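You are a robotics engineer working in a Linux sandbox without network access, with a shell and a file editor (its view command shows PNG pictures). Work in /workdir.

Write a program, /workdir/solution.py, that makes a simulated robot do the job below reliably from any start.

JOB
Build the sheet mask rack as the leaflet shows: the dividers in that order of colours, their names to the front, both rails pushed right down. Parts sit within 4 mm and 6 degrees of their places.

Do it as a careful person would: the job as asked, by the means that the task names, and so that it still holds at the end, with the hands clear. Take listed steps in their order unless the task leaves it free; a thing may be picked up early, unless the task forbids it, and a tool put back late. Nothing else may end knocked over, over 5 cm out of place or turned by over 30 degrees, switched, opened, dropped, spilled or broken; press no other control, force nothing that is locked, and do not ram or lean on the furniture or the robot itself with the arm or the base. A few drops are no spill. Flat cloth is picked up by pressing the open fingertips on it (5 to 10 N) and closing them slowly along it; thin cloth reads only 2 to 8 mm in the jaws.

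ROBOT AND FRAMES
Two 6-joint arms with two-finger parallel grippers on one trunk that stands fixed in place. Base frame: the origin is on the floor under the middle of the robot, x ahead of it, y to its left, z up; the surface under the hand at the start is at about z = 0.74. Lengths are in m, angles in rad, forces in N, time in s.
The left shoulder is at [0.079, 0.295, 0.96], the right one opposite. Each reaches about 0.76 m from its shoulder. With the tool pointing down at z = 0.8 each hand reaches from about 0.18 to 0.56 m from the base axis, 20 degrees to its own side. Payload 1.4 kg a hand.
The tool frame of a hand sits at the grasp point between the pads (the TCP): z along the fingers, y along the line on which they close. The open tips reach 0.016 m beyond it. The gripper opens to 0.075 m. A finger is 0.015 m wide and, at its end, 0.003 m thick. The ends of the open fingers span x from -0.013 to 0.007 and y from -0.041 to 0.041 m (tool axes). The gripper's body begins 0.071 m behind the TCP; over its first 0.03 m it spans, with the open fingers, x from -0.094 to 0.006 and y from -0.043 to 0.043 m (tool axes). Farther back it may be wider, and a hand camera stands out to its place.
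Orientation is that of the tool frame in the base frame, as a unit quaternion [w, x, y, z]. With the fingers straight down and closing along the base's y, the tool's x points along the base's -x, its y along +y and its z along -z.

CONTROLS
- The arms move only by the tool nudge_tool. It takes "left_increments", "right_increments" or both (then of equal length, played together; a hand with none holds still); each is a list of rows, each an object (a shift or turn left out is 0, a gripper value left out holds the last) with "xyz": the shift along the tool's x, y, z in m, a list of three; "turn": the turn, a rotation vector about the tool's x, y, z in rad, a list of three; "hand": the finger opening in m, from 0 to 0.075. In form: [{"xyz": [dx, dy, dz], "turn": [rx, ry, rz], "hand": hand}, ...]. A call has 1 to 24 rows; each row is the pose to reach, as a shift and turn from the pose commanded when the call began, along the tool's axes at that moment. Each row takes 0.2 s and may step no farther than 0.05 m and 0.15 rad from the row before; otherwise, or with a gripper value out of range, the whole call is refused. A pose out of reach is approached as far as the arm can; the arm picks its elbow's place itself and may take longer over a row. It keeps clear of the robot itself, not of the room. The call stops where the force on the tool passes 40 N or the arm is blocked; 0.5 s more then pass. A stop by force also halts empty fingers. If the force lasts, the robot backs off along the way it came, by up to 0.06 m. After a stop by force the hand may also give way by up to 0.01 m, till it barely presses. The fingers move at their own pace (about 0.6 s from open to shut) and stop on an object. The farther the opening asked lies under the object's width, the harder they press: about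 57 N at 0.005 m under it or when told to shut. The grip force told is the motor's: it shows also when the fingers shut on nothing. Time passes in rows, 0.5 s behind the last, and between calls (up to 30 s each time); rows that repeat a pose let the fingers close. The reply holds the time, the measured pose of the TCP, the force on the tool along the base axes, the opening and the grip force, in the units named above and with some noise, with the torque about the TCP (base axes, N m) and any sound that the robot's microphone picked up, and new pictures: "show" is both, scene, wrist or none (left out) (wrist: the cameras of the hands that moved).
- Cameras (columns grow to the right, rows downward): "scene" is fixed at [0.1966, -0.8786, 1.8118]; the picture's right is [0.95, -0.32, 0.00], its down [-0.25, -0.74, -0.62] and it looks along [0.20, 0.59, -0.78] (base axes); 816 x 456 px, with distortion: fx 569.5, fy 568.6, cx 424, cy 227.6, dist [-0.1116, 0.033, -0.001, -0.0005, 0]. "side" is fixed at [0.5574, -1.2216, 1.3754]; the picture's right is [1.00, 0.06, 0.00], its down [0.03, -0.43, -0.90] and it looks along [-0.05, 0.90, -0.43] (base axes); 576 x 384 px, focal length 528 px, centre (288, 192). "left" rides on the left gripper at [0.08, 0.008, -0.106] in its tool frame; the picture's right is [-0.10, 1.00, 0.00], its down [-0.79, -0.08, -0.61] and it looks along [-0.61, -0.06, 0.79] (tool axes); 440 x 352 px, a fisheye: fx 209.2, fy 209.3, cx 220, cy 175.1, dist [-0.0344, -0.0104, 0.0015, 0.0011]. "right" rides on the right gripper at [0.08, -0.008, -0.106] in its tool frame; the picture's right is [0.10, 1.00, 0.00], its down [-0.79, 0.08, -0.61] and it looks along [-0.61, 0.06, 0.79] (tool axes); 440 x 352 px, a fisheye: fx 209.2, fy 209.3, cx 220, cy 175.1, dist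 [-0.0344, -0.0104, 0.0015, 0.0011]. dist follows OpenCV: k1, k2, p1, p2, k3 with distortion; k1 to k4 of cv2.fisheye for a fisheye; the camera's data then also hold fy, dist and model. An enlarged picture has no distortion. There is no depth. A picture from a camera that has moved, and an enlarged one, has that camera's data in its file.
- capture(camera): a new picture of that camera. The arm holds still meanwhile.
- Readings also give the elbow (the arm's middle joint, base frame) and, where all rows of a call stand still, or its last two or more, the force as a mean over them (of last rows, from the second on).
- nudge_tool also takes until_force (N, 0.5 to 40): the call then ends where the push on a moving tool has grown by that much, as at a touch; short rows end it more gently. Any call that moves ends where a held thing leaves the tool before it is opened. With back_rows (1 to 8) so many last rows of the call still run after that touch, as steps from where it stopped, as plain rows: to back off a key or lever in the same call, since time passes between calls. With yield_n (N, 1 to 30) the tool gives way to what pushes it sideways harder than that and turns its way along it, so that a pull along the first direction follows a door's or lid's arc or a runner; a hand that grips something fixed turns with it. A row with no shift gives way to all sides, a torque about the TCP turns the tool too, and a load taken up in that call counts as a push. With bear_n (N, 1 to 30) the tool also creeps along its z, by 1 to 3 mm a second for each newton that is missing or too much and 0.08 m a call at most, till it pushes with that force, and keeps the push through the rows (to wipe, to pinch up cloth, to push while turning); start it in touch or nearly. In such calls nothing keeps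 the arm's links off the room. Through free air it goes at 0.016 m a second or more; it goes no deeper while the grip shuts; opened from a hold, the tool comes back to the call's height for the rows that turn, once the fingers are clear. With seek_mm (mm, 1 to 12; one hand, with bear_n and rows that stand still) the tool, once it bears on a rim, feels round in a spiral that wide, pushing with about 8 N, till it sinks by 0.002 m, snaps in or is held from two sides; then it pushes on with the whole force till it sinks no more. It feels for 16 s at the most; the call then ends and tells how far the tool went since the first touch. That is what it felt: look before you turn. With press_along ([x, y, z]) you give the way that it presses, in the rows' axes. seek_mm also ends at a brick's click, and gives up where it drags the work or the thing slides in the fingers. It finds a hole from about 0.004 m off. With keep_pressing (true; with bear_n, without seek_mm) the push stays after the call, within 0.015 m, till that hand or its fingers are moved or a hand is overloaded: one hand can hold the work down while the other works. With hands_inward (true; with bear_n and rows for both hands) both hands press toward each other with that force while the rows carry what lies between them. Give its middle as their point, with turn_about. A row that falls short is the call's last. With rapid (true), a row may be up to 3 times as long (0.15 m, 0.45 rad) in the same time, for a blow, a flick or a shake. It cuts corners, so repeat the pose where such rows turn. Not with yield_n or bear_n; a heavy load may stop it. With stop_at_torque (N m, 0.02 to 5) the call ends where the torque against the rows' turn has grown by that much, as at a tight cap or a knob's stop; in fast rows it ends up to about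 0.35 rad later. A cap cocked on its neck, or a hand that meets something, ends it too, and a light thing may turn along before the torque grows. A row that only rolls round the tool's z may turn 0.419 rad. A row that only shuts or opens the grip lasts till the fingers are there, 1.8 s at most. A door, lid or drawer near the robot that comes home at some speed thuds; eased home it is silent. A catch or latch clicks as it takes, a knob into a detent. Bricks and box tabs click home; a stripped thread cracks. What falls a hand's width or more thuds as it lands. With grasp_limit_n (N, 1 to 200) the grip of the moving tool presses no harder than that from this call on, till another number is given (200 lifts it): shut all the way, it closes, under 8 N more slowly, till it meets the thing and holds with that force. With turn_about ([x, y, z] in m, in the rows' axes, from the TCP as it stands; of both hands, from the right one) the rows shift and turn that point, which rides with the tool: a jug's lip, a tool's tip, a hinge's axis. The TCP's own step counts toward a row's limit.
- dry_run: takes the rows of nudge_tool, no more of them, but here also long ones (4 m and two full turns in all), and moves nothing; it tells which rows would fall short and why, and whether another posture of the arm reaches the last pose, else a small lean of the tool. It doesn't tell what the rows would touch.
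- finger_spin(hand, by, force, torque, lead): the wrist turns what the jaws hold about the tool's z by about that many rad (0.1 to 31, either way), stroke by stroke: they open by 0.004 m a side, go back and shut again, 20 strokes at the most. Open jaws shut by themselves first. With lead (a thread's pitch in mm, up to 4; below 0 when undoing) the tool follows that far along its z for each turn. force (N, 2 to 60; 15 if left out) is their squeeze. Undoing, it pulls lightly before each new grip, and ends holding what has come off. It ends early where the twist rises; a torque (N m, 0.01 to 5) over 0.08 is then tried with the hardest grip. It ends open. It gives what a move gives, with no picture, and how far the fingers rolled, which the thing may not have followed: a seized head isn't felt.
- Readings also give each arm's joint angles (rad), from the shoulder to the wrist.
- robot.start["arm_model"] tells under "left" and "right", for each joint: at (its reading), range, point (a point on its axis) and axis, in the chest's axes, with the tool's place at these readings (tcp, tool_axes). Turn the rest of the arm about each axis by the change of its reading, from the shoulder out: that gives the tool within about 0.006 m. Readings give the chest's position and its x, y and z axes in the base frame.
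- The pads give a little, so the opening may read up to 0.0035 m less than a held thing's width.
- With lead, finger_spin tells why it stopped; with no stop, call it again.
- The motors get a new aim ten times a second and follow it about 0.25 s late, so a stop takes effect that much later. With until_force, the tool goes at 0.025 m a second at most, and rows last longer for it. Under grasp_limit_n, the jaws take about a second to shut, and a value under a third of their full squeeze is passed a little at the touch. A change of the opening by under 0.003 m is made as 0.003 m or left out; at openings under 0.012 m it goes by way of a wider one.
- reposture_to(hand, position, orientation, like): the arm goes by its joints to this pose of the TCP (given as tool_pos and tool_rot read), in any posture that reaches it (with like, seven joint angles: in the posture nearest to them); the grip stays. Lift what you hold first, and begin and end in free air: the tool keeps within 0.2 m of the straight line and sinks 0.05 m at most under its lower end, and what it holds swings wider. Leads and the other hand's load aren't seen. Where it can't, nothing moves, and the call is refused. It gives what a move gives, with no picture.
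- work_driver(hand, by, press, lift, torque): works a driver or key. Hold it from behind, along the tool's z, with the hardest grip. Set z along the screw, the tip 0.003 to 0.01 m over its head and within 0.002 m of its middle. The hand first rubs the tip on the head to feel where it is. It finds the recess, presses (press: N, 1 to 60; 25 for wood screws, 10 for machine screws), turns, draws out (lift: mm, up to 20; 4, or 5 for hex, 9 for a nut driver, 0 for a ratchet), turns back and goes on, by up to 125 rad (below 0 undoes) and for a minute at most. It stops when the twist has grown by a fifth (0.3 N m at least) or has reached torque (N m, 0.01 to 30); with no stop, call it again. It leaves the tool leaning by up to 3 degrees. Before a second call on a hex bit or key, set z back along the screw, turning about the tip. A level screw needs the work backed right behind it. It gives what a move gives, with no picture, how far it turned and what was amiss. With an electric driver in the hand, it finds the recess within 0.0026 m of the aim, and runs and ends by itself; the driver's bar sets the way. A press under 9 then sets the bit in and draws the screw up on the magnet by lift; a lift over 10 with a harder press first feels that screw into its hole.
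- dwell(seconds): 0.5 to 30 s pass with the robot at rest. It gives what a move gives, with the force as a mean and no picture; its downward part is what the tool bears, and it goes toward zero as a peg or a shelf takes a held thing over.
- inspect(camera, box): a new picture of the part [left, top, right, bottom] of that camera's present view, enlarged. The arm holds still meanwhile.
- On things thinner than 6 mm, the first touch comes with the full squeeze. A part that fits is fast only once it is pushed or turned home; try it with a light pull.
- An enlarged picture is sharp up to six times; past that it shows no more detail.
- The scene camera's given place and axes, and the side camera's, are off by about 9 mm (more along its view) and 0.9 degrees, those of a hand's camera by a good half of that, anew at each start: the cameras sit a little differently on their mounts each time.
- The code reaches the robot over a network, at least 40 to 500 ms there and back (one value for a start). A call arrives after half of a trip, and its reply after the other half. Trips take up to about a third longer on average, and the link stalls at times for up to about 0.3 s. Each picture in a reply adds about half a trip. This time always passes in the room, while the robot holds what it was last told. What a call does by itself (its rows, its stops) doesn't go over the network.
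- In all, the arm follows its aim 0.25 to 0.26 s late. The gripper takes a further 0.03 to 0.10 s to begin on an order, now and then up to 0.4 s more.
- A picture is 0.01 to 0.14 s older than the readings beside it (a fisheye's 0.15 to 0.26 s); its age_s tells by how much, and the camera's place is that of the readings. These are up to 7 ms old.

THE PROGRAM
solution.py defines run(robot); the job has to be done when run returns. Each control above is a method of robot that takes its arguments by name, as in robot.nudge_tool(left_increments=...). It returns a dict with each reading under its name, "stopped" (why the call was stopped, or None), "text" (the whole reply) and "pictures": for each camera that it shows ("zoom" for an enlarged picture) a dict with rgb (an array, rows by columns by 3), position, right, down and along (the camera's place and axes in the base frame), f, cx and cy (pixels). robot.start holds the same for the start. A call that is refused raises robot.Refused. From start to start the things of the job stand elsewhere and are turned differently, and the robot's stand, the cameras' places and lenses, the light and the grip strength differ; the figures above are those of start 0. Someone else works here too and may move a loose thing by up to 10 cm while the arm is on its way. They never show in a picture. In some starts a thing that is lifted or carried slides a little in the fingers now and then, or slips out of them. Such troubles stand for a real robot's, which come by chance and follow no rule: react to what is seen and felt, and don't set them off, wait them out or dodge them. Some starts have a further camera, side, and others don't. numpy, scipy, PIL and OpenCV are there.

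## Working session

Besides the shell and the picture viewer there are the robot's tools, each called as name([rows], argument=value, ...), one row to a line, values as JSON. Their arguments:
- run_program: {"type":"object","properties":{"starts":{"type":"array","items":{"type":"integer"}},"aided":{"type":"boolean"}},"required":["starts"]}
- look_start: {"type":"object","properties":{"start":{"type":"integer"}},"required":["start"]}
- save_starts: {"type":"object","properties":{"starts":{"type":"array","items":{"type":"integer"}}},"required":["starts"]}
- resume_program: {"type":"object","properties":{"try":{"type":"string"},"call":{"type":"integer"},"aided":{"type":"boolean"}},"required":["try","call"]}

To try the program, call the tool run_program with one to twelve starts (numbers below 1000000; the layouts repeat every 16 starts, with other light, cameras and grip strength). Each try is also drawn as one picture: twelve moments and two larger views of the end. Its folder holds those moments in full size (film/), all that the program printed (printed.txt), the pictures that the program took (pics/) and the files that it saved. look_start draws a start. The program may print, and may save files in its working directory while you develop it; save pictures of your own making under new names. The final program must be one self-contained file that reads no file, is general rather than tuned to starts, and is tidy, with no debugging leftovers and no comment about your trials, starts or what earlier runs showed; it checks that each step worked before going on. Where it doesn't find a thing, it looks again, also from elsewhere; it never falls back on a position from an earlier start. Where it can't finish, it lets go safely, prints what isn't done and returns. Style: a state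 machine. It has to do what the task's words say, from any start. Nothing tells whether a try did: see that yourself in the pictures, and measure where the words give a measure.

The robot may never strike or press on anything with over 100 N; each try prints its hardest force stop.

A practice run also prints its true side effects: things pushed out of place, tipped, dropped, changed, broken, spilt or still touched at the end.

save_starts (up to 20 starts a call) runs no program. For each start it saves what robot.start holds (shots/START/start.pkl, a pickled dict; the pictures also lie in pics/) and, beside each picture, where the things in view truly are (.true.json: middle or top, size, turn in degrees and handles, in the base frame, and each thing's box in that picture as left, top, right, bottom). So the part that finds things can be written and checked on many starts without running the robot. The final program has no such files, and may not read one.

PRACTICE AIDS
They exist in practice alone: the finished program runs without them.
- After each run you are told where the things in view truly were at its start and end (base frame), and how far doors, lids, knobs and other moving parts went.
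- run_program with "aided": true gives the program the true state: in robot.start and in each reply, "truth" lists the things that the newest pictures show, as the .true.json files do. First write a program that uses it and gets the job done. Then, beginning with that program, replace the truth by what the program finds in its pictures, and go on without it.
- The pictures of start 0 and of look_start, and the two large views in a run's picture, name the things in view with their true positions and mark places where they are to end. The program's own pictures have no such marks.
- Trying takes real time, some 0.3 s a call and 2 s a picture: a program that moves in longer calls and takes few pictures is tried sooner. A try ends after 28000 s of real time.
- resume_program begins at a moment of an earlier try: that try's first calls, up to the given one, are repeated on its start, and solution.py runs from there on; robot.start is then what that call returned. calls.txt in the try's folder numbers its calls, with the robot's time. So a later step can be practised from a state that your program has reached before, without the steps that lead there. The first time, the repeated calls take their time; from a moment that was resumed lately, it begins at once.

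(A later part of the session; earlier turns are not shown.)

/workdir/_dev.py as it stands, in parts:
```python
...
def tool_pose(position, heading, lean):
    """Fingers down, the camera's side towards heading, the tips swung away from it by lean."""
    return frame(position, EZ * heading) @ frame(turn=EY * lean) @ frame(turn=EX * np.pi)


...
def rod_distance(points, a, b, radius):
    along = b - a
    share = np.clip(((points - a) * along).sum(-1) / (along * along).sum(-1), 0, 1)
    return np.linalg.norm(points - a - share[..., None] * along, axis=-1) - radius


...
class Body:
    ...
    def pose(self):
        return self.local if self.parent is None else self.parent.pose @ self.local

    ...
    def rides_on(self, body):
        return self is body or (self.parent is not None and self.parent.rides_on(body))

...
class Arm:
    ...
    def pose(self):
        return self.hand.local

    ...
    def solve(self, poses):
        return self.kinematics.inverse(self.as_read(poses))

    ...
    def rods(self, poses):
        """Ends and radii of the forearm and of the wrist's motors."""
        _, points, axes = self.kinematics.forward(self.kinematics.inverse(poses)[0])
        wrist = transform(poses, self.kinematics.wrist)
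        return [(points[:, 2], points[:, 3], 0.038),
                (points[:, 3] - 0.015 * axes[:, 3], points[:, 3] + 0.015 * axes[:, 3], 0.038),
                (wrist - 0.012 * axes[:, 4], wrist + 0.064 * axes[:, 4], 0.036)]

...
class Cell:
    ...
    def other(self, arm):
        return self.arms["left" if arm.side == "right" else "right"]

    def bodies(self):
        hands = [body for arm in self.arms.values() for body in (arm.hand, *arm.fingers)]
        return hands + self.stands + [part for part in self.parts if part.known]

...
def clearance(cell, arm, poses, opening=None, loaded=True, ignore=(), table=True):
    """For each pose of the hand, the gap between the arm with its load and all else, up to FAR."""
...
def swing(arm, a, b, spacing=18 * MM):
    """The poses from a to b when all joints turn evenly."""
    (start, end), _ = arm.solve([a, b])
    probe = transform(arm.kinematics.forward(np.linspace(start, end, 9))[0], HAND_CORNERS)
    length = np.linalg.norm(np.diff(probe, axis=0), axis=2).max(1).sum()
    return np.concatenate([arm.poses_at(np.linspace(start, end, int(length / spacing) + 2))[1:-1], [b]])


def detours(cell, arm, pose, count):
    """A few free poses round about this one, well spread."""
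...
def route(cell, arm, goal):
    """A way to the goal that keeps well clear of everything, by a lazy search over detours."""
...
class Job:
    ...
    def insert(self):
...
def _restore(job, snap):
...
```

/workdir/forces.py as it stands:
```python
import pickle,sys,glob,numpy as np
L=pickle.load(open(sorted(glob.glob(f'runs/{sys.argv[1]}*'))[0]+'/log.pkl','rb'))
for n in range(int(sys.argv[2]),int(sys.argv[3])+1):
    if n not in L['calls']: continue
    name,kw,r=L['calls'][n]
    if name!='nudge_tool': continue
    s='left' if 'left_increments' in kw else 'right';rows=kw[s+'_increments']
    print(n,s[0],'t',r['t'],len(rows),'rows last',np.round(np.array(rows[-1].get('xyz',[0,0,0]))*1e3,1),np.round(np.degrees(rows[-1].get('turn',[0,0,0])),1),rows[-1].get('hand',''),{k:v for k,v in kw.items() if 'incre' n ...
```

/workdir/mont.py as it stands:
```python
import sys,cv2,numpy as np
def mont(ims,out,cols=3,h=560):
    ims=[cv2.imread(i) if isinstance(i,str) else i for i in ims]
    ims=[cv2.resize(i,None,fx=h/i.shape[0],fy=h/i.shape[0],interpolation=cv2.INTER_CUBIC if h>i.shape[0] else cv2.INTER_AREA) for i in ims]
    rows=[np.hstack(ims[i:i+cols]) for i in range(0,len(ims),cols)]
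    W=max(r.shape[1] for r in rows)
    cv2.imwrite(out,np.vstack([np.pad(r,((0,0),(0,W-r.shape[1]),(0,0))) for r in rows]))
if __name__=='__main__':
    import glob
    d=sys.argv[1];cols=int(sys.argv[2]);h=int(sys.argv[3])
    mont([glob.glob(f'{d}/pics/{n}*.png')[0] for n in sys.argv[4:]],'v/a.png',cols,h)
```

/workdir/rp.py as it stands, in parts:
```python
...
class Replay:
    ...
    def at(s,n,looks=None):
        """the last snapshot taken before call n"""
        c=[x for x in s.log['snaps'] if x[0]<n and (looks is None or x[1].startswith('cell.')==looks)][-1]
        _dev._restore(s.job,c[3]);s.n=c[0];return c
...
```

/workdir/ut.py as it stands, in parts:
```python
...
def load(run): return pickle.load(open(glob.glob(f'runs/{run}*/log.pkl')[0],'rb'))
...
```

```bash
cd /workdir; cut -c1-200 runs/016_start12/trace.txt | grep -vE "look ok [LR]tray|NEXT_PART|CARRY|PLAN|APPROACH|RELEASE" | sed -E 's/base [0-9.]+\/[0-9.]+ //; s/stopped in row ([0-9]+).*/\1/' | head -190
```

```text
  0 t0 cpu1 SURVEY   
      2 calibrate ok
      4 locate ok Rhand 3.7/3.3 [r 483 0.99]
      7 locate ok Rtray 78.8/7.1 Rhand 3.0/1.7 [r 163 0.96]
      8 take_stock - Rhand 7.5/1.6 [r 539 0.98]
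      12 calibrate ok
      14 locate FAIL [l 351 0.41]
      17 locate ok Lhand 22.0/3.4 [l 342 0.98]
      20 locate ok Ltray 46.2/7.7 Lhand 4.1/0.7 [l 172 0.91]
      21 take_stock - Lhand 1.3/0.3 [l 417 0.97]
 22 t52 cpu18 DRAW_NEARER back plate right {'base': 29}
      25 look ok Rhand 4.2/0.8 [r 544 0.96] off [ -29.3  -275.     -2.99    0.1     2.05   -5.78]
      27 look ok Rhand 0.5/0.1 [r 513 0.97] off [ -29.88 -275.94   -2.99    0.11    2.05   -5.82]
      29 look ok Rhand 0.6/0.2 [r 418 0.98] off [ -29.47 -275.8    -2.99    0.11    2.05   -5.81]
      37 look ok Rhand 0.2/0.2 [r 495 0.98] off [  -7.13 -278.34   -2.99    0.11    2.05   -6.35]
 37 t83 cpu19 PICK back plate right y+15 z96 h-1 l-30
 51 t128 cpu24 ALIGN back plate right y+15 z97 h-1 l-30
      53 look ok Rhand 0.7/1.1 Lhand 1.9/2.0 load 3.6/0.3 [l 162 0.86] (139 0.94) [r 403 0.99] (71 0.81) off [-188.5    -0.87   52.78   -0.41   -1.26   -0.19]
      57 look ok Rhand 3.3/0.1 Lhand 1.8/0.1 load 1.1/0.2 [l 153 0.86] (141 0.97) [r 422 0.99] (70 0.94) off [-167.47   -0.94   21.92   -3.04   -0.31    0.21]
      60 look ok Rhand 0.8/0.2 Lhand 1.4/0.1 load 0.3/0.2 [l 156 0.84] (141 0.96) [r 413 0.97] (70 0.93) off [-167.56   -2.49   23.4    -3.24   -0.14    0.11]
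 60 t138 cpu26 INSERT back plate right y+15 z94 h-1 l-30
   call 61 STOP 12
      63 look ok Rhand 2.1/0.2 Lhand 3.4/0.6 load 1.3/0.3 [l 133 0.81] (133 0.97) [r 458 0.97] (71 0.93) off [-168.24   -0.07   13.97   -1.35    0.21   -0.11]
 64 t147 cpu26 ALIGN back plate right y+14 z93 h-1 l-30
      66 look ok Rhand 1.0/0.4 Lhand 2.8/0.3 load 2.0/0.6 [l 150 0.84] (143 0.97) [r 433 0.96] (70 0.95) off [-167.45   -2.39   19.26   -1.46    0.35   -0.28]
      69 look ok Rhand 1.6/0.2 Lhand 2.5/0.2 load 0.5/0.3 [l 151 0.82] (141 0.97) [r 432 0.97] (71 0.94) off [-167.86   -2.99   22.34   -3.21   -0.25    0.43]
 69 t151 cpu27 INSERT back plate right y+15 z95 h-1 l-30
   call 70 STOP 16
      72 look ok Rhand 2.4/0.3 Lhand 1.1/0.2 load 0.5/0.5 [l 149 0.82] (99 0.95) [r 482 0.93] (55 0.92) off [-169.      0.57    3.38   -0.84    0.3    -0.2 ]
 74 t164 cpu28 VERIFY back plate right 
      77 look ok Rhand 5.4/0.4 Lhand 1.4/0.7 [l 277 0.89] [r 645 0.93] off [-169.02    1.14    3.37   -0.84   -0.08   -0.03]
verify: the back plate has not gone home
 77 t166 cpu29 RECOVER back plate right 
 83 t188 cpu29 SURVEY back plate right 
      87 locate ok Rhand 1.2/0.7 [r 503 0.98]
      90 locate ok Rtray 1.9/0.4 Rhand 0.5/0.7 [r 488 0.98]
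      91 take_stock - Rhand 2.4/0.5 [r 505 0.98]
      95 locate ok Lhand 4.3/0.3 [l 322 0.99]
      98 locate ok Ltray 5.2/0.1 Lhand 0.7/0.1 [l 421 0.96]
      99 take_stock - Lhand 0.7/0.1 [l 421 0.96]
100 t232 cpu42 PICK back plate right y+0 z96 h+1 l-15
      103 look ok Rhand 3.1/0.5 [r 624 0.97] off [-168.46    0.95    3.22   -0.69   -0.12   -0.12]
      105 look ok Rhand 0.3/0.1 [r 607 0.95] off [-168.36   -0.73    3.24   -0.69   -0.18   -0.16]
      107 look ok Rhand 0.3/0.1 [r 546 0.95] off [-168.29   -0.7     3.24   -0.69   -0.34   -0.2 ]
115 t272 cpu45 ALIGN back plate right y-0 z97 h+1 l-15
      117 look ok Rhand 2.8/1.5 Lhand 5.3/1.0 load 2.2/0.5 [l 233 0.97] (97 0.95) [r 431 0.98] (59 0.95) off [-24.55   0.48  45.98  -0.37   1.46  -0.13]
      120 look ok Rhand 2.7/0.3 Lhand 0.4/0.2 load 0.6/0.1 [l 249 0.97] (89 0.95) [r 454 0.98] (59 0.94) off [-0.86  3.85 22.1   2.63  0.38  0.26]
      124 look ok Rhand 0.3/0.1 Lhand 0.3/0.2 load 0.6/0.1 [l 253 0.97] (89 0.96) [r 466 0.96] (59 0.95) off [ 0.29  2.4  23.29  3.1  -0.05  0.03]
124 t282 cpu47 INSERT back plate right y-2 z100 h+1 l-15
      127 look ok Rhand 2.5/0.4 Lhand 0.4/0.3 load 0.6/0.2 [l 238 0.92] (60 0.92) [r 514 0.93] (39 0.80) off [ 0.31  0.04 -0.08  0.37 -0.25 -0.21]
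129 t294 cpu47 VERIFY back plate right 
      132 look ok Rhand 2.7/0.4 Lhand 1.6/0.3 [l 305 0.93] [r 610 0.96] off [-0.12 -0.45 -0.05  0.39  4.03 -0.01]
132 t296 cpu49 PICK olive divider left y+30 z56 h-1 l-45
144 t328 cpu52 HAND_OVER olive divider left y+31 z56 h-1 l-45
      150 look_at_load ok Lhand 6.9/1.3 load 0.9/0.4 (130 0.96)
      153 look_at_load ok Lhand 4.8/0.7 load 0.3/0.3 (80 0.94)
      155 look_at_load ok Lhand 3.6/0.5 load 0.9/0.6 (83 0.86)
163 t384 cpu56 ALIGN olive divider right y-45 z66 h+1 l-30
      165 look ok Rhand 3.1/0.6 Lhand 1.0/0.6 load 6.9/2.4 [l 327 0.95] (111 0.91) [r 567 0.93] (95 0.85) off [-23.86  -7.46  43.68  -3.77   0.64  -0.15]
      169 look ok Rhand 1.5/0.5 Lhand 1.2/0.1 load 0.9/1.0 [l 373 0.97] (99 0.87) [r 548 0.94] (96 0.92) off [ 0.45  4.67 22.41  2.85 -0.21  0.27]
      172 look ok Rhand 0.8/0.2 Lhand 0.3/0.1 load 0.6/0.2 [l 370 0.96] (99 0.89) [r 553 0.92] (98 0.95) off [-0.09  2.93 22.6   3.11  0.01 -0.14]
172 t395 cpu58 INSERT olive divider right y-49 z70 h+1 l-33
      175 look ok Rhand 2.8/0.4 Lhand 0.1/0.1 load 0.2/0.1 [l 385 0.97] (72 0.92) [r 563 0.94] (68 0.94) off [ 0.43 -0.21  1.45  1.01 -0.33 -0.17]
177 t408 cpu59 VERIFY olive divider right 
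      180 look ok Rhand 2.1/0.2 Lhand 1.4/0.6 [l 475 0.96] [r 651 0.90] off [ 0.47  0.42  1.47  1.   -3.3  -0.01]
180 t410 cpu61 PICK cucumber divider right y+0 z76 h-1 l-15
198 t473 cpu67 ALIGN cucumber divider right y-0 z77 h-1 l-15
      200 look ok Rhand 1.3/0.7 Lhand 1.6/0.5 load 1.3/0.5 [l 380 0.96] (111 0.95) [r 510 0.92] (66 0.87) off [-24.97   0.83  47.99   0.27   0.27  -0.51]
      204 look ok Rhand 0.8/0.1 Lhand 0.5/0.2 load 0.3/0.2 [l 414 0.96] (100 0.94) [r 482 0.92] (65 0.94) off [ 0.27 -1.68 21.93 -3.    0.06 -0.17]
204 t480 cpu69 INSERT cucumber divider right y+0 z78 h-1 l-15
      207 look ok Rhand 3.1/0.5 Lhand 0.2/0.1 load 0.3/0.2 [l 402 0.95] (67 0.90) [r 462 0.91] (43 0.92) off [ 0.66 -0.32  0.42 -0.58 -0.75  0.06]
209 t493 cpu70 VERIFY cucumber divider right 
      212 look ok Rhand 2.4/0.6 Lhand 0.3/0.1 [l 523 0.93] [r 587 0.85] off [ 0.59 -0.63  0.42 -0.58 -2.25  0.02]
212 t495 cpu73 PICK blueberry divider right y-30 z66 h-1 l+30
230 t552 cpu78 ALIGN blueberry divider right y-30 z67 h-1 l+30
      232 look ok Rhand 1.0/1.2 Lhand 1.7/0.2 load 0.9/0.7 [l 305 0.94] (107 0.97) [r 554 0.95] (70 0.83) off [-25.08  -3.17  49.2   -0.81   0.64  -0.55]
      236 look ok Rhand 0.8/0.2 Lhand 0.3/0.2 load 1.0/0.8 [l 345 0.93] (98 0.94) [r 522 0.91] (71 0.88) off [-0.07  1.22 24.08  3.29  0.18  0.63]
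      240 look ok Rhand 1.5/0.2 Lhand 0.2/0.2 load 0.2/0.0 [l 343 0.92] (98 0.96) [r 514 0.89] (71 0.90) off [-0.93  2.98 23.31  3.12 -0.1  -0.08]
      244 look ok Rhand 0.9/0.2 Lhand 0.7/0.2 load 0.9/0.6 [l 341 0.93] (98 0.96) [r 507 0.92] (71 0.83) off [ 1.86  2.79 23.8   2.94 -0.18 -0.21]
      247 look ok Rhand 0.5/0.1 Lhand 0.5/0.3 load 0.7/0.5 [l 345 0.92] (99 0.96) [r 517 0.89] (71 0.82) off [-0.91  2.79 22.83  3.11  0.37  0.16]
247 t578 cpu84 INSERT blueberry divider right y-29 z67 h-1 l+30
      250 look ok Rhand 2.1/0.4 Lhand 0.3/0.1 load 0.6/0.3 [l 351 0.94] (81 0.90) [r 463 0.87] (42 0.87) off [-0.15  0.03  0.13  0.52 -0.06  0.14]
252 t591 cpu85 VERIFY blueberry divider right 
      255 look ok Rhand 3.0/0.4 Lhand 0.5/0.2 [l 467 0.92] [r 583 0.91] off [-0.05  0.17  0.13  0.52  0.66  0.33]
255 t592 cpu87 PICK pomegranate divider right y-30 z66 h+1 l-15
273 t650 cpu91 ALIGN pomegranate divider right y-29 z66 h+1 l-15
      275 look ok Rhand 1.6/0.5 Lhand 1.3/0.6 load 1.5/0.5 [l 373 0.98] (120 0.97) [r 610 0.93] (88 0.97) off [-25.49   3.61  48.76   0.07   0.75  -0.64]
      279 look ok Rhand 1.4/0.5 Lhand 0.8/0.2 load 0.7/0.1 [l 456 0.96] (116 0.97) [r 598 0.94] (87 0.96) off [ 1.18  2.39 24.19  3.21  0.04  0.23]
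      283 look ok Rhand 0.6/0.1 Lhand 0.5/0.1 load 0.2/0.1 [l 452 0.97] (117 0.97) [r 584 0.94] (87 0.97) off [-0.86  2.58 22.34  3.27  0.02 -0.06]
      287 look ok Rhand 1.8/0.2 Lhand 0.5/0.1 load 0.1/0.1 [l 458 0.96] (116 0.97) [r 604 0.94] (87 0.97) off [-0.09  1.13 23.08  3.07 -0.06 -0.23]
287 t670 cpu95 INSERT pomegranate divider right y-30 z68 h+1 l-15
      290 look ok Rhand 1.5/0.2 Lhand 0.7/0.2 load 0.4/0.2 [l 463 0.96] (78 0.97) [r 544 0.93] (58 0.93) off [-0.    0.36  0.06  0.33  0.09  0.04]
292 t684 cpu96 VERIFY pomegranate divider right 
      295 look ok Rhand 1.9/0.3 Lhand 0.6/0.2 [l 559 0.96] [r 701 0.93] off [0.09 0.31 0.06 0.33 0.67 0.01]
295 t685 cpu98 PICK honey divider left y+15 z56 h+1 l+30
312 t742 cpu104 ALIGN honey divider left y+16 z57 h+1 l+30
      314 look ok Rhand 3.0/0.6 Lhand 6.7/0.9 load 1.5/1.5 [r 473 0.93] (122 0.97) [l 467 0.91] (70 0.90) off [-17.22   0.69  51.06   0.98   0.     0.14]
      318 look ok Rhand 0.7/0.2 Lhand 1.1/0.4 load 0.4/0.3 [r 461 0.94] (126 0.95) [l 433 0.87] (70 0.90) off [ 0.48 -4.49 24.87 -3.26 -0.38  0.12]
      321 look ok Rhand 0.2/0.1 Lhand 0.6/0.1 load 0.2/0.1 [r 463 0.93] (120 0.95) [l 430 0.88] (70 0.91) off [-1.39 -2.89 22.52 -2.62  0.01 -0.23]
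      325 look ok Rhand 0.8/0.2 Lhand 0.4/0.3 load 0.6/0.2 [r 470 0.93] (126 0.96) [l 435 0.87] (70 0.89) off [ 0.97 -3.4  24.56 -3.14 -0.13 -0.01]
      329 look ok Rhand 0.6/0.2 Lhand 1.0/0.2 load 0.1/0.2 [r 470 0.93] (127 0.94) [l 445 0.87] (70 0.89) off [ 1.17 -3.19 26.53 -3.07 -0.31  0.05]
      332 look ok Rhand 0.8/0.2 Lhand 0.2/0.1 load 0.8/0.4 [r 473 0.93] (123 0.96) [l 437 0.87] (70 0.94) off [-0.41 -2.86 23.3  -3.25  0.17 -0.12]
332 t773 cpu113 INSERT honey divider left y+16 z57 h+1 l+32
      335 look ok Rhand 0.9/0.2 Lhand 2.5/0.2 load 0.3/0.1 [r 425 0.95] (80 0.93) [l 365 0.82] (40 0.88) off [ 0.23  0.3   0.57 -0.23  0.89 -0.06]
337 t788 cpu114 VERIFY honey divider left 
      340 look ok Rhand 1.1/0.1 Lhand 2.4/0.2 [r 594 0.95] [l 578 0.88] off [-0.13  0.    0.58 -0.23  0.22 -0.11]
340 t789 cpu117 PICK aloe divider right y+30 z66 h-1 l-30
359 t854 cpu124 ALIGN aloe divider right y+30 z67 h-1 l-30
      361 look ok Rhand 1.5/0.8 Lhand 2.8/1.0 load 1.5/0.4 [l 289 0.88] (128 0.98) [r 574 0.94] (85 0.90) off [-23.73  -0.47  48.26   0.36  -0.48  -1.46]
      365 look ok Rhand 0.8/0.2 Lhand 0.6/0.1 load 0.4/0.1 [l 344 0.91] (122 0.94) [r 531 0.95] (85 0.81) off [ 0.77 -1.78 23.31 -3.09 -0.12  0.15]
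365 t861 cpu127 INSERT aloe divider right y+30 z69 h-1 l-30
   call 366 STOP 15
      368 look ok Rhand 1.0/0.3 Lhand 1.0/0.2 load 0.2/0.3 [l 339 0.91] (74 0.94) [r 469 0.95] (61 0.89) off [ 0.55 -0.5   0.98 -0.68 -0.36  0.04]
370 t876 cpu129 VERIFY aloe divider right 
      373 look ok Rhand 1.6/0.5 Lhand 2.1/0.6 [l 473 0.92] [r 745 0.93] off [ 0.44 -0.56  0.98 -0.68  0.18 -0.12]
373 t878 cpu131 PICK left rail right y-19 z30 h-1 l+20
391 t931 cpu135 ALIGN left rail right y-20 z31 h-1 l+20
      393 look ok Rhand 3.2/0.5 Lhand 2.5/0.6 load 1.9/1.0 [l 452 0.87] (132 0.96) [r 595 0.95] (72 0.79) off [  27.53    3.85   51.33  -10.02    0.9  -179.58]
      397 look ok Rhand 1.0/0.2 Lhand 0.9/0.1 load 0.1/0.4 [l 454 0.88] (131 0.96) [r 476 0.95] (70 0.92) off [  0.66  -0.06  22.08  13.06   0.03 179.32]
397 t940 cpu140 INSERT left rail right y-20 z29 h-1 l+20
   call 398 STOP 12
      400 look ok Rhand 0.7/0.3 Lhand 1.0/0.2 load 0.5/0.5 [l 448 0.84] (125 0.95) [r 438 0.95] (69 0.87) off [   0.22   -1.11   11.82  -11.41   -1.35 -179.  ]
401 t953 cpu143 ALIGN left rail right y-20 z29 h-1 l+20
      403 look ok Rhand 1.8/0.5 Lhand 0.8/0.1 load 0.6/0.5 [l 476 0.87] (136 0.96) [r 474 0.96] (70 0.85) off [ -1.25  -1.17  22.17  13.11  -0.09 179.23]
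      406 look ok Rhand 0.6/0.0 Lhand 0.5/0.1 load 0.1/0.2 [l 456 0.87] (138 0.97) [r 467 0.96] (70 0.87) off [  1.89   0.11  22.62  12.51  -0.45 179.5 ]
406 t959 cpu147 INSERT left rail right y-20 z29 h-1 l+20
   call 407 STOP 13
      409 look ok Rhand 1.0/0.3 Lhand 0.9/0.2 load 0.9/1.3 [l 423 0.84] (123 0.96) [r 429 0.95] (70 0.91) off [   1.56   -1.05    8.99  -10.81   -0.02 -179.33]
410 t971 cpu148 ALIGN left rail right y-20 z30 h-1 l+21
      412 look ok Rhand 2.2/0.6 Lhand 0.8/0.1 load 0.8/0.1 [l 450 0.86] (131 0.97) [r 476 0.96] (70 0.83) off [ -0.6    1.88  20.14  12.96  -1.37 179.45]
      416 look ok Rhand 0.3/0.1 Lhand 0.7/0.1 load 0.3/0.2 [l 445 0.86] (137 0.97) [r 464 0.96] (70 0.88) off [  1.56   0.54  21.45  12.66  -0.   179.5 ]
416 t979 cpu153 INSERT left rail right y-20 z29 h-1 l+21
      419 look ok Rhand 3.2/0.5 Lhand 1.5/0.2 load 1.0/1.1 [l 416 0.85] (123 0.97) [r 418 0.95] (70 0.81) off [  1.89  -0.95   8.7   12.45  -0.14 179.5 ]
420 t992 cpu155 ALIGN left rail right y-20 z30 h-1 l+22
      422 look ok Rhand 1.9/1.1 Lhand 1.0/0.4 load 2.4/0.8 [l 465 0.77] (134 0.97) [r 450 0.85] (70 0.66) off [  0.27   0.9   14.97  13.3   -1.24 179.37]
      426 look ok Rhand 2.8/0.4 Lhand 1.6/0.6 load 1.1/2.4 [l 489 0.76] (138 0.96) [r 457 0.91] (70 0.77) off [   1.14    0.81   22.26   -9.34   -0.88 -179.65]
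      430 look ok Rhand 1.3/0.2 Lhand 0.2/0.1 load 1.1/2.0 [l 465 0.75] (129 0.96) [r 474 0.87] (70 0.75) off [   0.65    0.7    22.15  -15.82   -0.43 -179.3 ]
      434 look ok Rhand 0.5/0.2 Lhand 0.5/0.1 load 0.7/0.5 [l 488 0.76] (138 0.96) [r 446 0.90] (70 0.72) off [   1.97    0.9    21.55  -11.67    0.39 -179.26]
434 t1014 cpu162 INSERT left rail right y-18 z30 h-1 l+20
   call 435 STOP 13
      437 look ok Rhand 1.9/2.1 Lhand 5.4/1.0 load 2.8/1.1 [l 448 0.74] (121 0.97) [r 416 0.89] (68 0.73) off [  -0.04   -3.78   10.12  -11.88   -2.92 -179.54]
insert: the left rail does not go in
438 t1026 cpu164 RECOVER left rail right y-21 z30 h-1 l+21
444 t1046 cpu164 SURVEY left rail right y-21 z30 h-1 l+21
      448 locate ok Lhand 0.4/1.5 load 0.0/0.0 [l 431 0.94] (0 0.00)
      451 locate ok Ltray 4.5/0.2 Lhand 0.7/1.1 load 0.0/0.0 [l 176 0.98] (0 0.00)
      452 take_stock - Lhand 0.9/0.3 load 0.0/0.0 [l 184 0.99] (0 0.00)
457 t1088 cpu174 ALIGN left rail right y-21 z30 h-1 l+21
      459 look ok Rhand 1.5/1.9 Lhand 4.1/0.9 load 0.8/1.0 [l 437 0.81] (139 0.96) [r 510 0.95] (72 0.88) off [  22.64   -1.     49.75  -13.34   -0.91 -177.91]
      463 look ok Rhand 0.4/0.2 Lhand 1.0/0.5 load 0.4/0.4 [l 439 0.85] (135 0.97) [r 465 0.96] (70 0.83) off [   1.25    0.54   20.64  -12.47    0.87 -179.32]
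463 t1096 cpu178 INSERT left rail right y-20 z30 h-1 l+21
   call 464 STOP 11
      466 look ok Rhand 1.2/0.1 Lhand 0.9/0.1 load 0.9/0.8 [l 424 0.86] (124 0.96) [r 436 0.95] (69 0.83) off [   0.56    0.55   12.51  -10.56   -0.22 -179.49]
467 t1108 cpu181 ALIGN left rail right y-20 z29 h-1 l+21
      469 look ok Rhand 1.3/0.3 Lhand 0.6/0.1 load 0.9/0.8 [l 448 0.85] (134 0.97) [r 466 0.97] (70 0.83) off [ -1.66  -0.12  21.55  13.3   -0.95 178.73]
      473 look ok Rhand 0.5/0.1 Lhand 0.4/0.1 load 0.5/0.2 [l 432 0.86] (135 0.97) [r 451 0.96] (70 0.81) off [   2.03    0.91   21.13  -12.38    0.04 -179.3 ]
473 t1116 cpu184 INSERT left rail right y-20 z30 h-1 l+21
      476 look ok Rhand 4.6/0.7 Lhand 4.0/0.5 load 0.1/0.2 [l 431 0.85] (110 0.94) [r 414 0.95] (62 0.81) off [  -1.45   -2.19    4.71  -12.69   -0.42 -179.29]
478 t1129 cpu186 PRESS left rail right 
      483 look ok Rhand 0.8/0.5 Lhand 0.6/0.3 [l 581 0.84] [r 538 0.86] off [   2.22   -2.8     4.19  -12.68   -0.41 -179.26]
   call 486 STOP 6
487 t1146 cpu187 VERIFY left rail right 
      490 look ok Rhand 3.2/0.5 Lhand 2.7/0.2 [l 648 0.86] [r 681 0.85] off [   2.24   -2.53    4.19  -12.68   -0.4  -179.18]
490 t1148 cpu189 PICK right rail right y+47 z30 h+1 l+20
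506 t1192 cpu193 ALIGN right rail right y+47 z30 h+1 l+20
      508 look ok Rhand 3.0/0.3 Lhand 4.1/0.6 load 2.4/3.2 [l 516 0.94] (78 0.97) [r 520 0.91] (54 0.86) off [-21.33  -3.22  48.74   3.31  -7.61   0.09]
      511 look ok Rhand 0.3/0.2 Lhand 0.5/0.1 load 0.1/0.1 [l 484 0.94] (65 0.88) [r 491 0.94] (54 0.95) off [-0.51  0.1  21.83  0.19 -8.35  0.6 ]
      515 look ok Rhand 1.4/0.4 Lhand 0.5/0.1 load 0.1/0.1 [l 479 0.94] (65 0.90) [r 484 0.93] (54 0.95) off [-0.68  0.52 22.5  -0.36 -7.98 -0.04]
      519 look ok Rhand 0.8/0.1 Lhand 0.5/0.1 load 0.2/0.2 [l 483 0.94] (69 0.90) [r 479 0.94] (54 0.94) off [-1.87 -0.28 21.72  0.16 -8.   -0.21]
519 t1213 cpu199 INSERT right rail right y+46 z28 h+1 l+23
   call 520 STOP 14
      522 look ok Rhand 1.8/0.2 Lhand 0.4/0.1 load 0.2/0.5 [l 480 0.94] (43 0.87) [r 421 0.93] (48 0.89) off [-1.63 -4.23  9.09 -0.26 -7.71 -0.25]
523 t1224 cpu200 ALIGN right rail right y+47 z28 h+1 l+24
      525 look ok Rhand 2.8/0.6 Lhand 2.3/0.1 load 0.2/0.1 [l 483 0.82] (59 0.88) [r 476 0.83] (54 0.94) off [-0.77 -4.21 19.2   0.21 -7.94  0.3 ]
      528 look ok Rhand 1.1/0.3 Lhand 2.5/0.9 load 1.5/1.3 [l 475 0.95] (63 0.90) [r 489 0.82] (54 0.92) off [-0.64  3.8  22.1   0.81 -9.31  0.7 ]
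      532 look ok Rhand 3.1/0.8 Lhand 1.6/0.3 load 1.6/1.2 [l 482 0.95] (69 0.90) [r 470 0.93] (54 0.94) off [-3.19  1.43 21.73  0.16 -6.83 -0.84]
      535 look ok Rhand 1.1/0.6 Lhand 1.3/0.4 load 0.1/0.0 [l 479 0.94] (61 0.90) [r 485 0.94] (54 0.96) off [-0.47  0.64 22.79 -0.66 -7.69 -0.22]
      539 look ok Rhand 1.0/0.2 Lhand 0.2/0.1 load 0.3/0.1 [l 486 0.94] (67 0.88) [r 478 0.93] (54 0.94) off [-1.67 -0.09 21.66 -0.03 -7.79  0.08]
539 t1250 cpu210 INSERT right rail right y+47 z28 h+1 l+24
      542 look ok Rhand 0.6/0.1 Lhand 0.4/0.1 load 0.8/0.5 [l 484 0.95] (32 0.89) [r 448 0.93] (50 0.86) off [ 2.16 -0.75  4.91 -0.03 -8.71  0.1 ]
544 t1265 cpu212 PRESS right rail right 
      549 look ok Rhand 1.3/0.5 Lhand 1.4/0.3 [l 533 0.91] [r 619 0.91] off [ 1.78  0.47  4.85 -0.03 -8.71  0.12]
   call 551 STOP 7
552 t1283 cpu215 VERIFY right rail right 
      555 look ok Rhand 3.3/0.7 Lhand 0.8/0.1 [l 535 0.86] [r 739 0.87] off [ 2.92  0.48  5.02 -0.04 -8.71  0.32]
555 t1284 cpu217 FINAL_CHECK right rail right 
```

View /workdir/runs/016_start12/film.png

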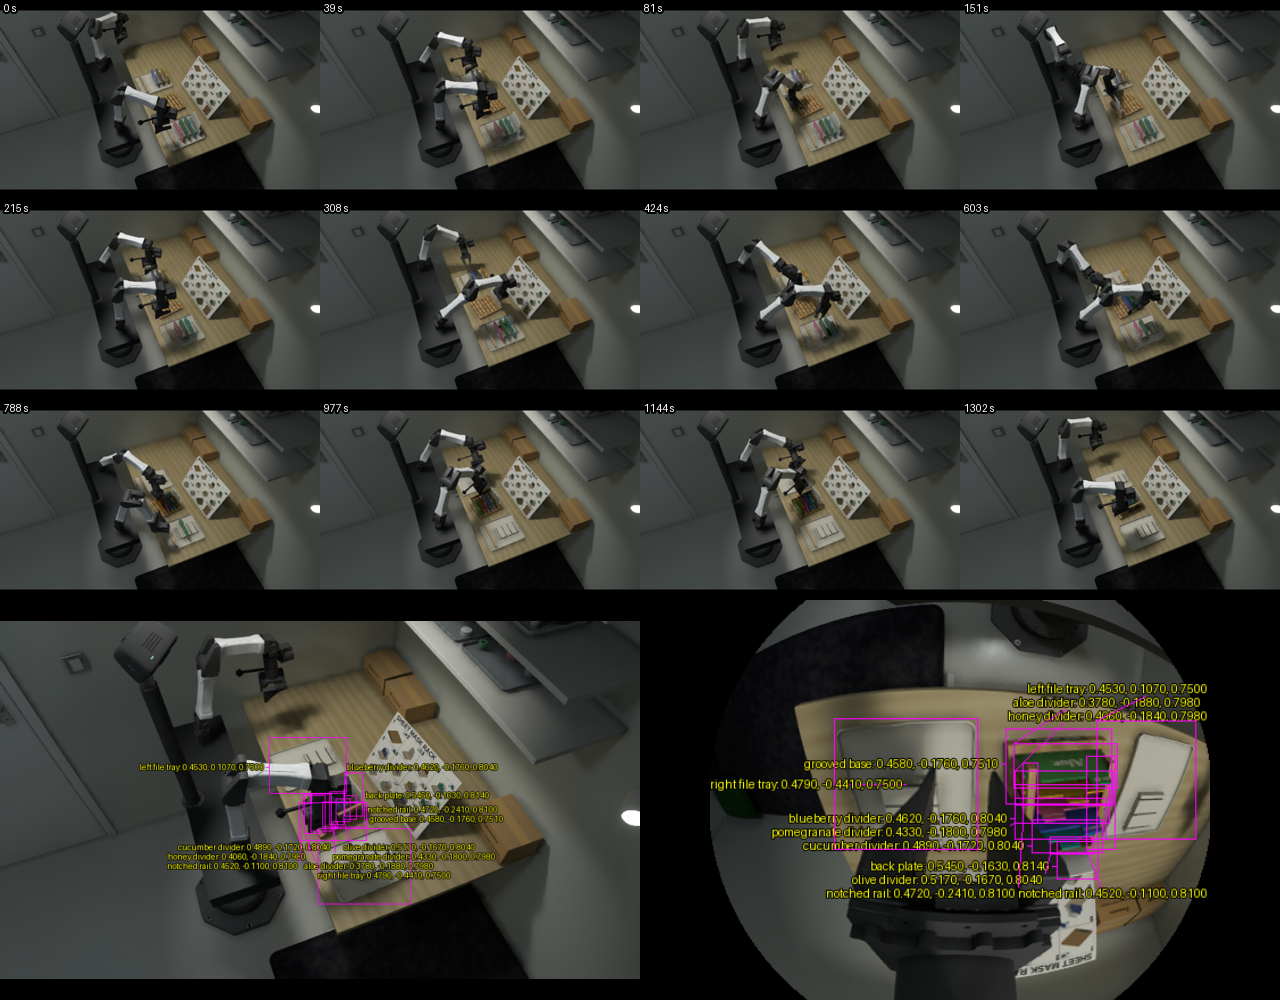

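```bash
cd /workdir; cat > fin.py <<'EOF'
"""python3 fin.py RUN... : last true places of the parts in the base's frame (aided runs)"""
import pickle,sys,glob,numpy as np
for run in sys.argv[1:]:
    L=pickle.load(open(sorted(glob.glob(f'/workdir/runs/{run}*'))[0]+'/log.pkl','rb'))
    T=[r['truth'] for n,(a,b,r) in sorted(L['calls'].items()) if r.get('truth') and any('base' in x['name'] for x in r['truth'])][-1]
    B=[x for x in T if 'base' in x['name']][0]
    print(run,B)
    for x in T:
        if 'divider' in x['name'] or 'plate' in x['name'] or 'rail' in x['name']: print('  ',{k:v for k,v in x.items() if k!='box'})
EOF
python3 fin.py 016_start12; cat runs/016_start12/printed.txt | tail -5
```

```text
016_start12 {'name': 'grooved base', 'centre': [0.458, -0.176, 0.751], 'size': [0.18, 0.208, 0.023], 'yaw': -81.0, 'tilt': 0, 'foot_top_z': [0.74, 0.763]}
   {'name': 'back plate', 'centre': [0.545, -0.163, 0.814], 'size': [0.158, 0.004, 0.135], 'yaw': -81.0, 'tilt': 4, 'foot_top_z': [0.747, 0.882]}
   {'name': 'olive divider', 'centre': [0.517, -0.167, 0.804], 'size': [0.158, 0.004, 0.115], 'yaw': -81.0, 'tilt': 4, 'foot_top_z': [0.747, 0.862]}
   {'name': 'cucumber divider', 'centre': [0.489, -0.172, 0.804], 'size': [0.158, 0.004, 0.115], 'yaw': -81.0, 'tilt': 4, 'foot_top_z': [0.747, 0.862]}
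   {'name': 'blueberry divider', 'centre': [0.462, -0.176, 0.804], 'size': [0.158, 0.004, 0.115], 'yaw': -81.0, 'tilt': 4, 'foot_top_z': [0.747, 0.862]}
   {'name': 'pomegranate divider', 'centre': [0.433, -0.18, 0.798], 'size': [0.158, 0.004, 0.103], 'yaw': -81.0, 'tilt': 4, 'foot_top_z': [0.747, 0.85]}
   {'name': 'honey divider', 'centre': [0.406, -0.184, 0.798], 'size': [0.158, 0.004, 0.103], 'yaw': -81.0, 'tilt': 4, 'foot_top_z': [0.747, 0.85]}
   {'name': 'aloe divider', 'centre': [0.378, -0.188, 0.798], 'size': [0.158, 0.004, 0.103], 'yaw': -81.0, 'tilt': 4, 'foot_top_z': [0.747, 0.85]}
   {'name': 'notched rail', 'centre': [0.452, -0.11, 0.81], 'size': [0.012, 0.194, 0.023], 'yaw': -81.0, 'tilt': 0, 'foot_top_z': [0.798, 0.821]}
   {'name': 'notched rail', 'centre': [0.472, -0.241, 0.81], 'size': [0.012, 0.194, 0.023], 'yaw': 99.0, 'tilt': 0, 'foot_top_z': [0.798, 0.821]}
insert: the left rail does not go in
   call 464 STOP stopped in row 11 (right hand): the force on the tool changed by as much as was   
   call 486 STOP stopped in row 6 (right hand): the force on the tool changed by as much as was a  
   call 520 STOP stopped in row 14 (right hand): the force on the tool changed by as much as was   
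   call 551 STOP stopped in row 7 (right hand): the force on the tool changed by as much as was a  
```

```bash
cd /workdir
cat > /tmp/d1.py <<'EOF'
import sys; sys.path.insert(0,'/workdir')
from rp import *
R=Replay('016_start5');c=R.cell
for n in (276,300,411,128,172):
    R.at(n,True);a=R.job.arm;o=c.other(a)
    ign=[b for b in c.bodies() if not b.rides_on(o.hand)]
    print(n,'gap to other arm',clearance(c,a,[a.pose],ignore=ign,table=False)*1e3,clearance(c,a,[a.pose],loaded=False,ignore=ign,table=False)*1e3)
    ra,ro=a.rods(a.pose[None]),o.rods(o.pose[None])
    print('   rods',[[round(1e3*(rod_distance(np.linspace(p[0],q[0],9),r[0],s[0],rr).min()-ra_)) for r,s,rr in ro] for p,q,ra_ in ra], 'tcp',a.pose[:3,3],o.pose[:3,3])
R=Replay('016_start12');c=R.cell
s=[x for x in R.log['snaps'] if x[1]=='final_check'][0];_dev._restore(R.job,s[3]) if False else None
import _dev
_dev._restore(R.job,s[3]);a=c.arms['right'];o=c.other(a)
goal=tool_pose([0.31,-0.36,0.98],np.pi,0)
print(a.pose[:3,3],o.pose[:3,3],clearance(c,a,[a.pose,goal]),a.solve([a.pose,goal]))
print(route(c,a,goal) is None,len(detours(c,a,a.pose,6)))
d=swing(a,a.pose,goal);print((clearance(c,a,d)*1e3).round(),(a.solve(d)[1]*1e3).round())
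EOF
python3 /tmp/d1.py; tail -5 runs/016_start12/calls.txt | cut -c1-200; grep -n "DRAW" runs/016_start6/trace.txt | head -3; python3 forces.py 016_start6 26 42 | cut -c1-210
```

```text
276 gap to other arm [47.59] [47.59]
   rods [[193, 190, 102], [259, 250, 208], [279, 273, 215]] tcp [ 0.35 -0.14  0.84] [ 0.17 -0.03  1.04]
300 gap to other arm [48.57] [48.57]
   rods [[194, 192, 103], [260, 251, 209], [279, 273, 215]] tcp [ 0.35 -0.13  0.84] [ 0.17 -0.03  1.04]
411 gap to other arm [50.] [50.]
   rods [[231, 228, 143], [272, 263, 220], [287, 282, 222]] tcp [ 0.36 -0.13  0.84] [ 0.17 -0.01  1.03]
128 gap to other arm [44.03] [44.03]
   rods [[187, 183, 94], [191, 190, 97], [194, 192, 108]] tcp [ 0.47 -0.17  0.85] [ 0.36 -0.06  0.91]
172 gap to other arm [41.57] [41.57]
   rods [[225, 214, 183], [211, 201, 170], [239, 233, 181]] tcp [ 0.44 -0.14  0.85] [ 0.34 -0.22  0.96]
[ 0.44 -0.24  0.88] [ 0.28 -0.19  0.97] [0.01 0.05] (array([[ 0.12,  0.3 ,  1.9 ,  0.57,  1.52, -0.09],
       [-0.19,  0.04,  1.79,  1.28,  1.61, -0.19]]), array([0.17, 0.06]))
False 6
[25. 34. 44. 50. 50. 50. 50. 49. 50. 50. 50. 50. 50.] [165. 164. 162. 161. 159. 153. 140. 126. 112.  99.  85.  71.  58.]
554 1285.0 s inspect
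555 1285.8 s inspect
556 1291.8 s nudge_tool
557 1296.8 s nudge_tool
558 1301.6 s nudge_tool
12: 18 t32 cpu15 DRAW_NEARER back plate right {'right tray': 29, 'base': 17}
26: 41 t83 cpu32 DRAW_NEARER back plate right {'right tray': 29, 'base': 17}
42: 67 t134 cpu48 DRAW_NEARER back plate right {'right tray': 29, 'base': 17}
26 r t 51.0 16 rows last [-119.6  219.2   32.9] [-0.5  2.  -0.1]  {} p [0.4329, -0.1399, 0.9599] F [-1.9, -1.2, -0.7] T [0.01, 0.02, 0.02] w 0.0749 
29 r t 58.2 15 rows last [   3.2 -237.9  -30.6] [ 0.7 -1.4  0.3]  {} p [0.4306, -0.3816, 0.9793] F [2.0, -0.4, 1.1] T [-0.03, 0.05, -0.03] w 0.0749 
33 r t 65.4 8 rows last [117.5  19.    0.9] [ 0.2 -0.7 -0.3]  {} p [0.313, -0.3619, 0.975] F [2.1, -0.7, 0.7] T [0.0, 0.0, 0.02] w 0.0749 
34 l t 69.8 18 rows last [ -79.1 -268.6   13.6] [ 1.4 -0.7  0. ]  {} p [0.3856, 0.0737, 0.9585] F [1.5, -0.9, 1.0] T [-0.01, 0.02, -0.02] w 0.0749 
37 l t 74.8 9 rows last [-40.9 115.2 -20.5] [0.7 0.2 0.2]  {} p [0.419, 0.1928, 0.9801] F [0.7, 0.1, 0.5] T [-0.01, -0.03, -0.01] w 0.0749 
41 l t 83.0 13 rows last [123.8 157.5   0.5] [-0.6 -0.2 -0.2]  {} p [0.2791, 0.3418, 0.9749] F [0.3, 0.0, 0.0] T [-0.02, 0.03, 0.0] w 0.0749 
42 r t 86.0 3 rows last [0. 0. 0.] [0. 0. 0.] 0.026000000000000002 {} p [0.3132, -0.3619, 0.9747] F [1.3, 0.1, 1.2] T [0.01, -0.03, 0.02] w 0.0262 
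```

```bash
cd /workdir; python3 rp.py 016_start5 387 390
```

```text
387 cell.locate False
390 cell.locate False
```

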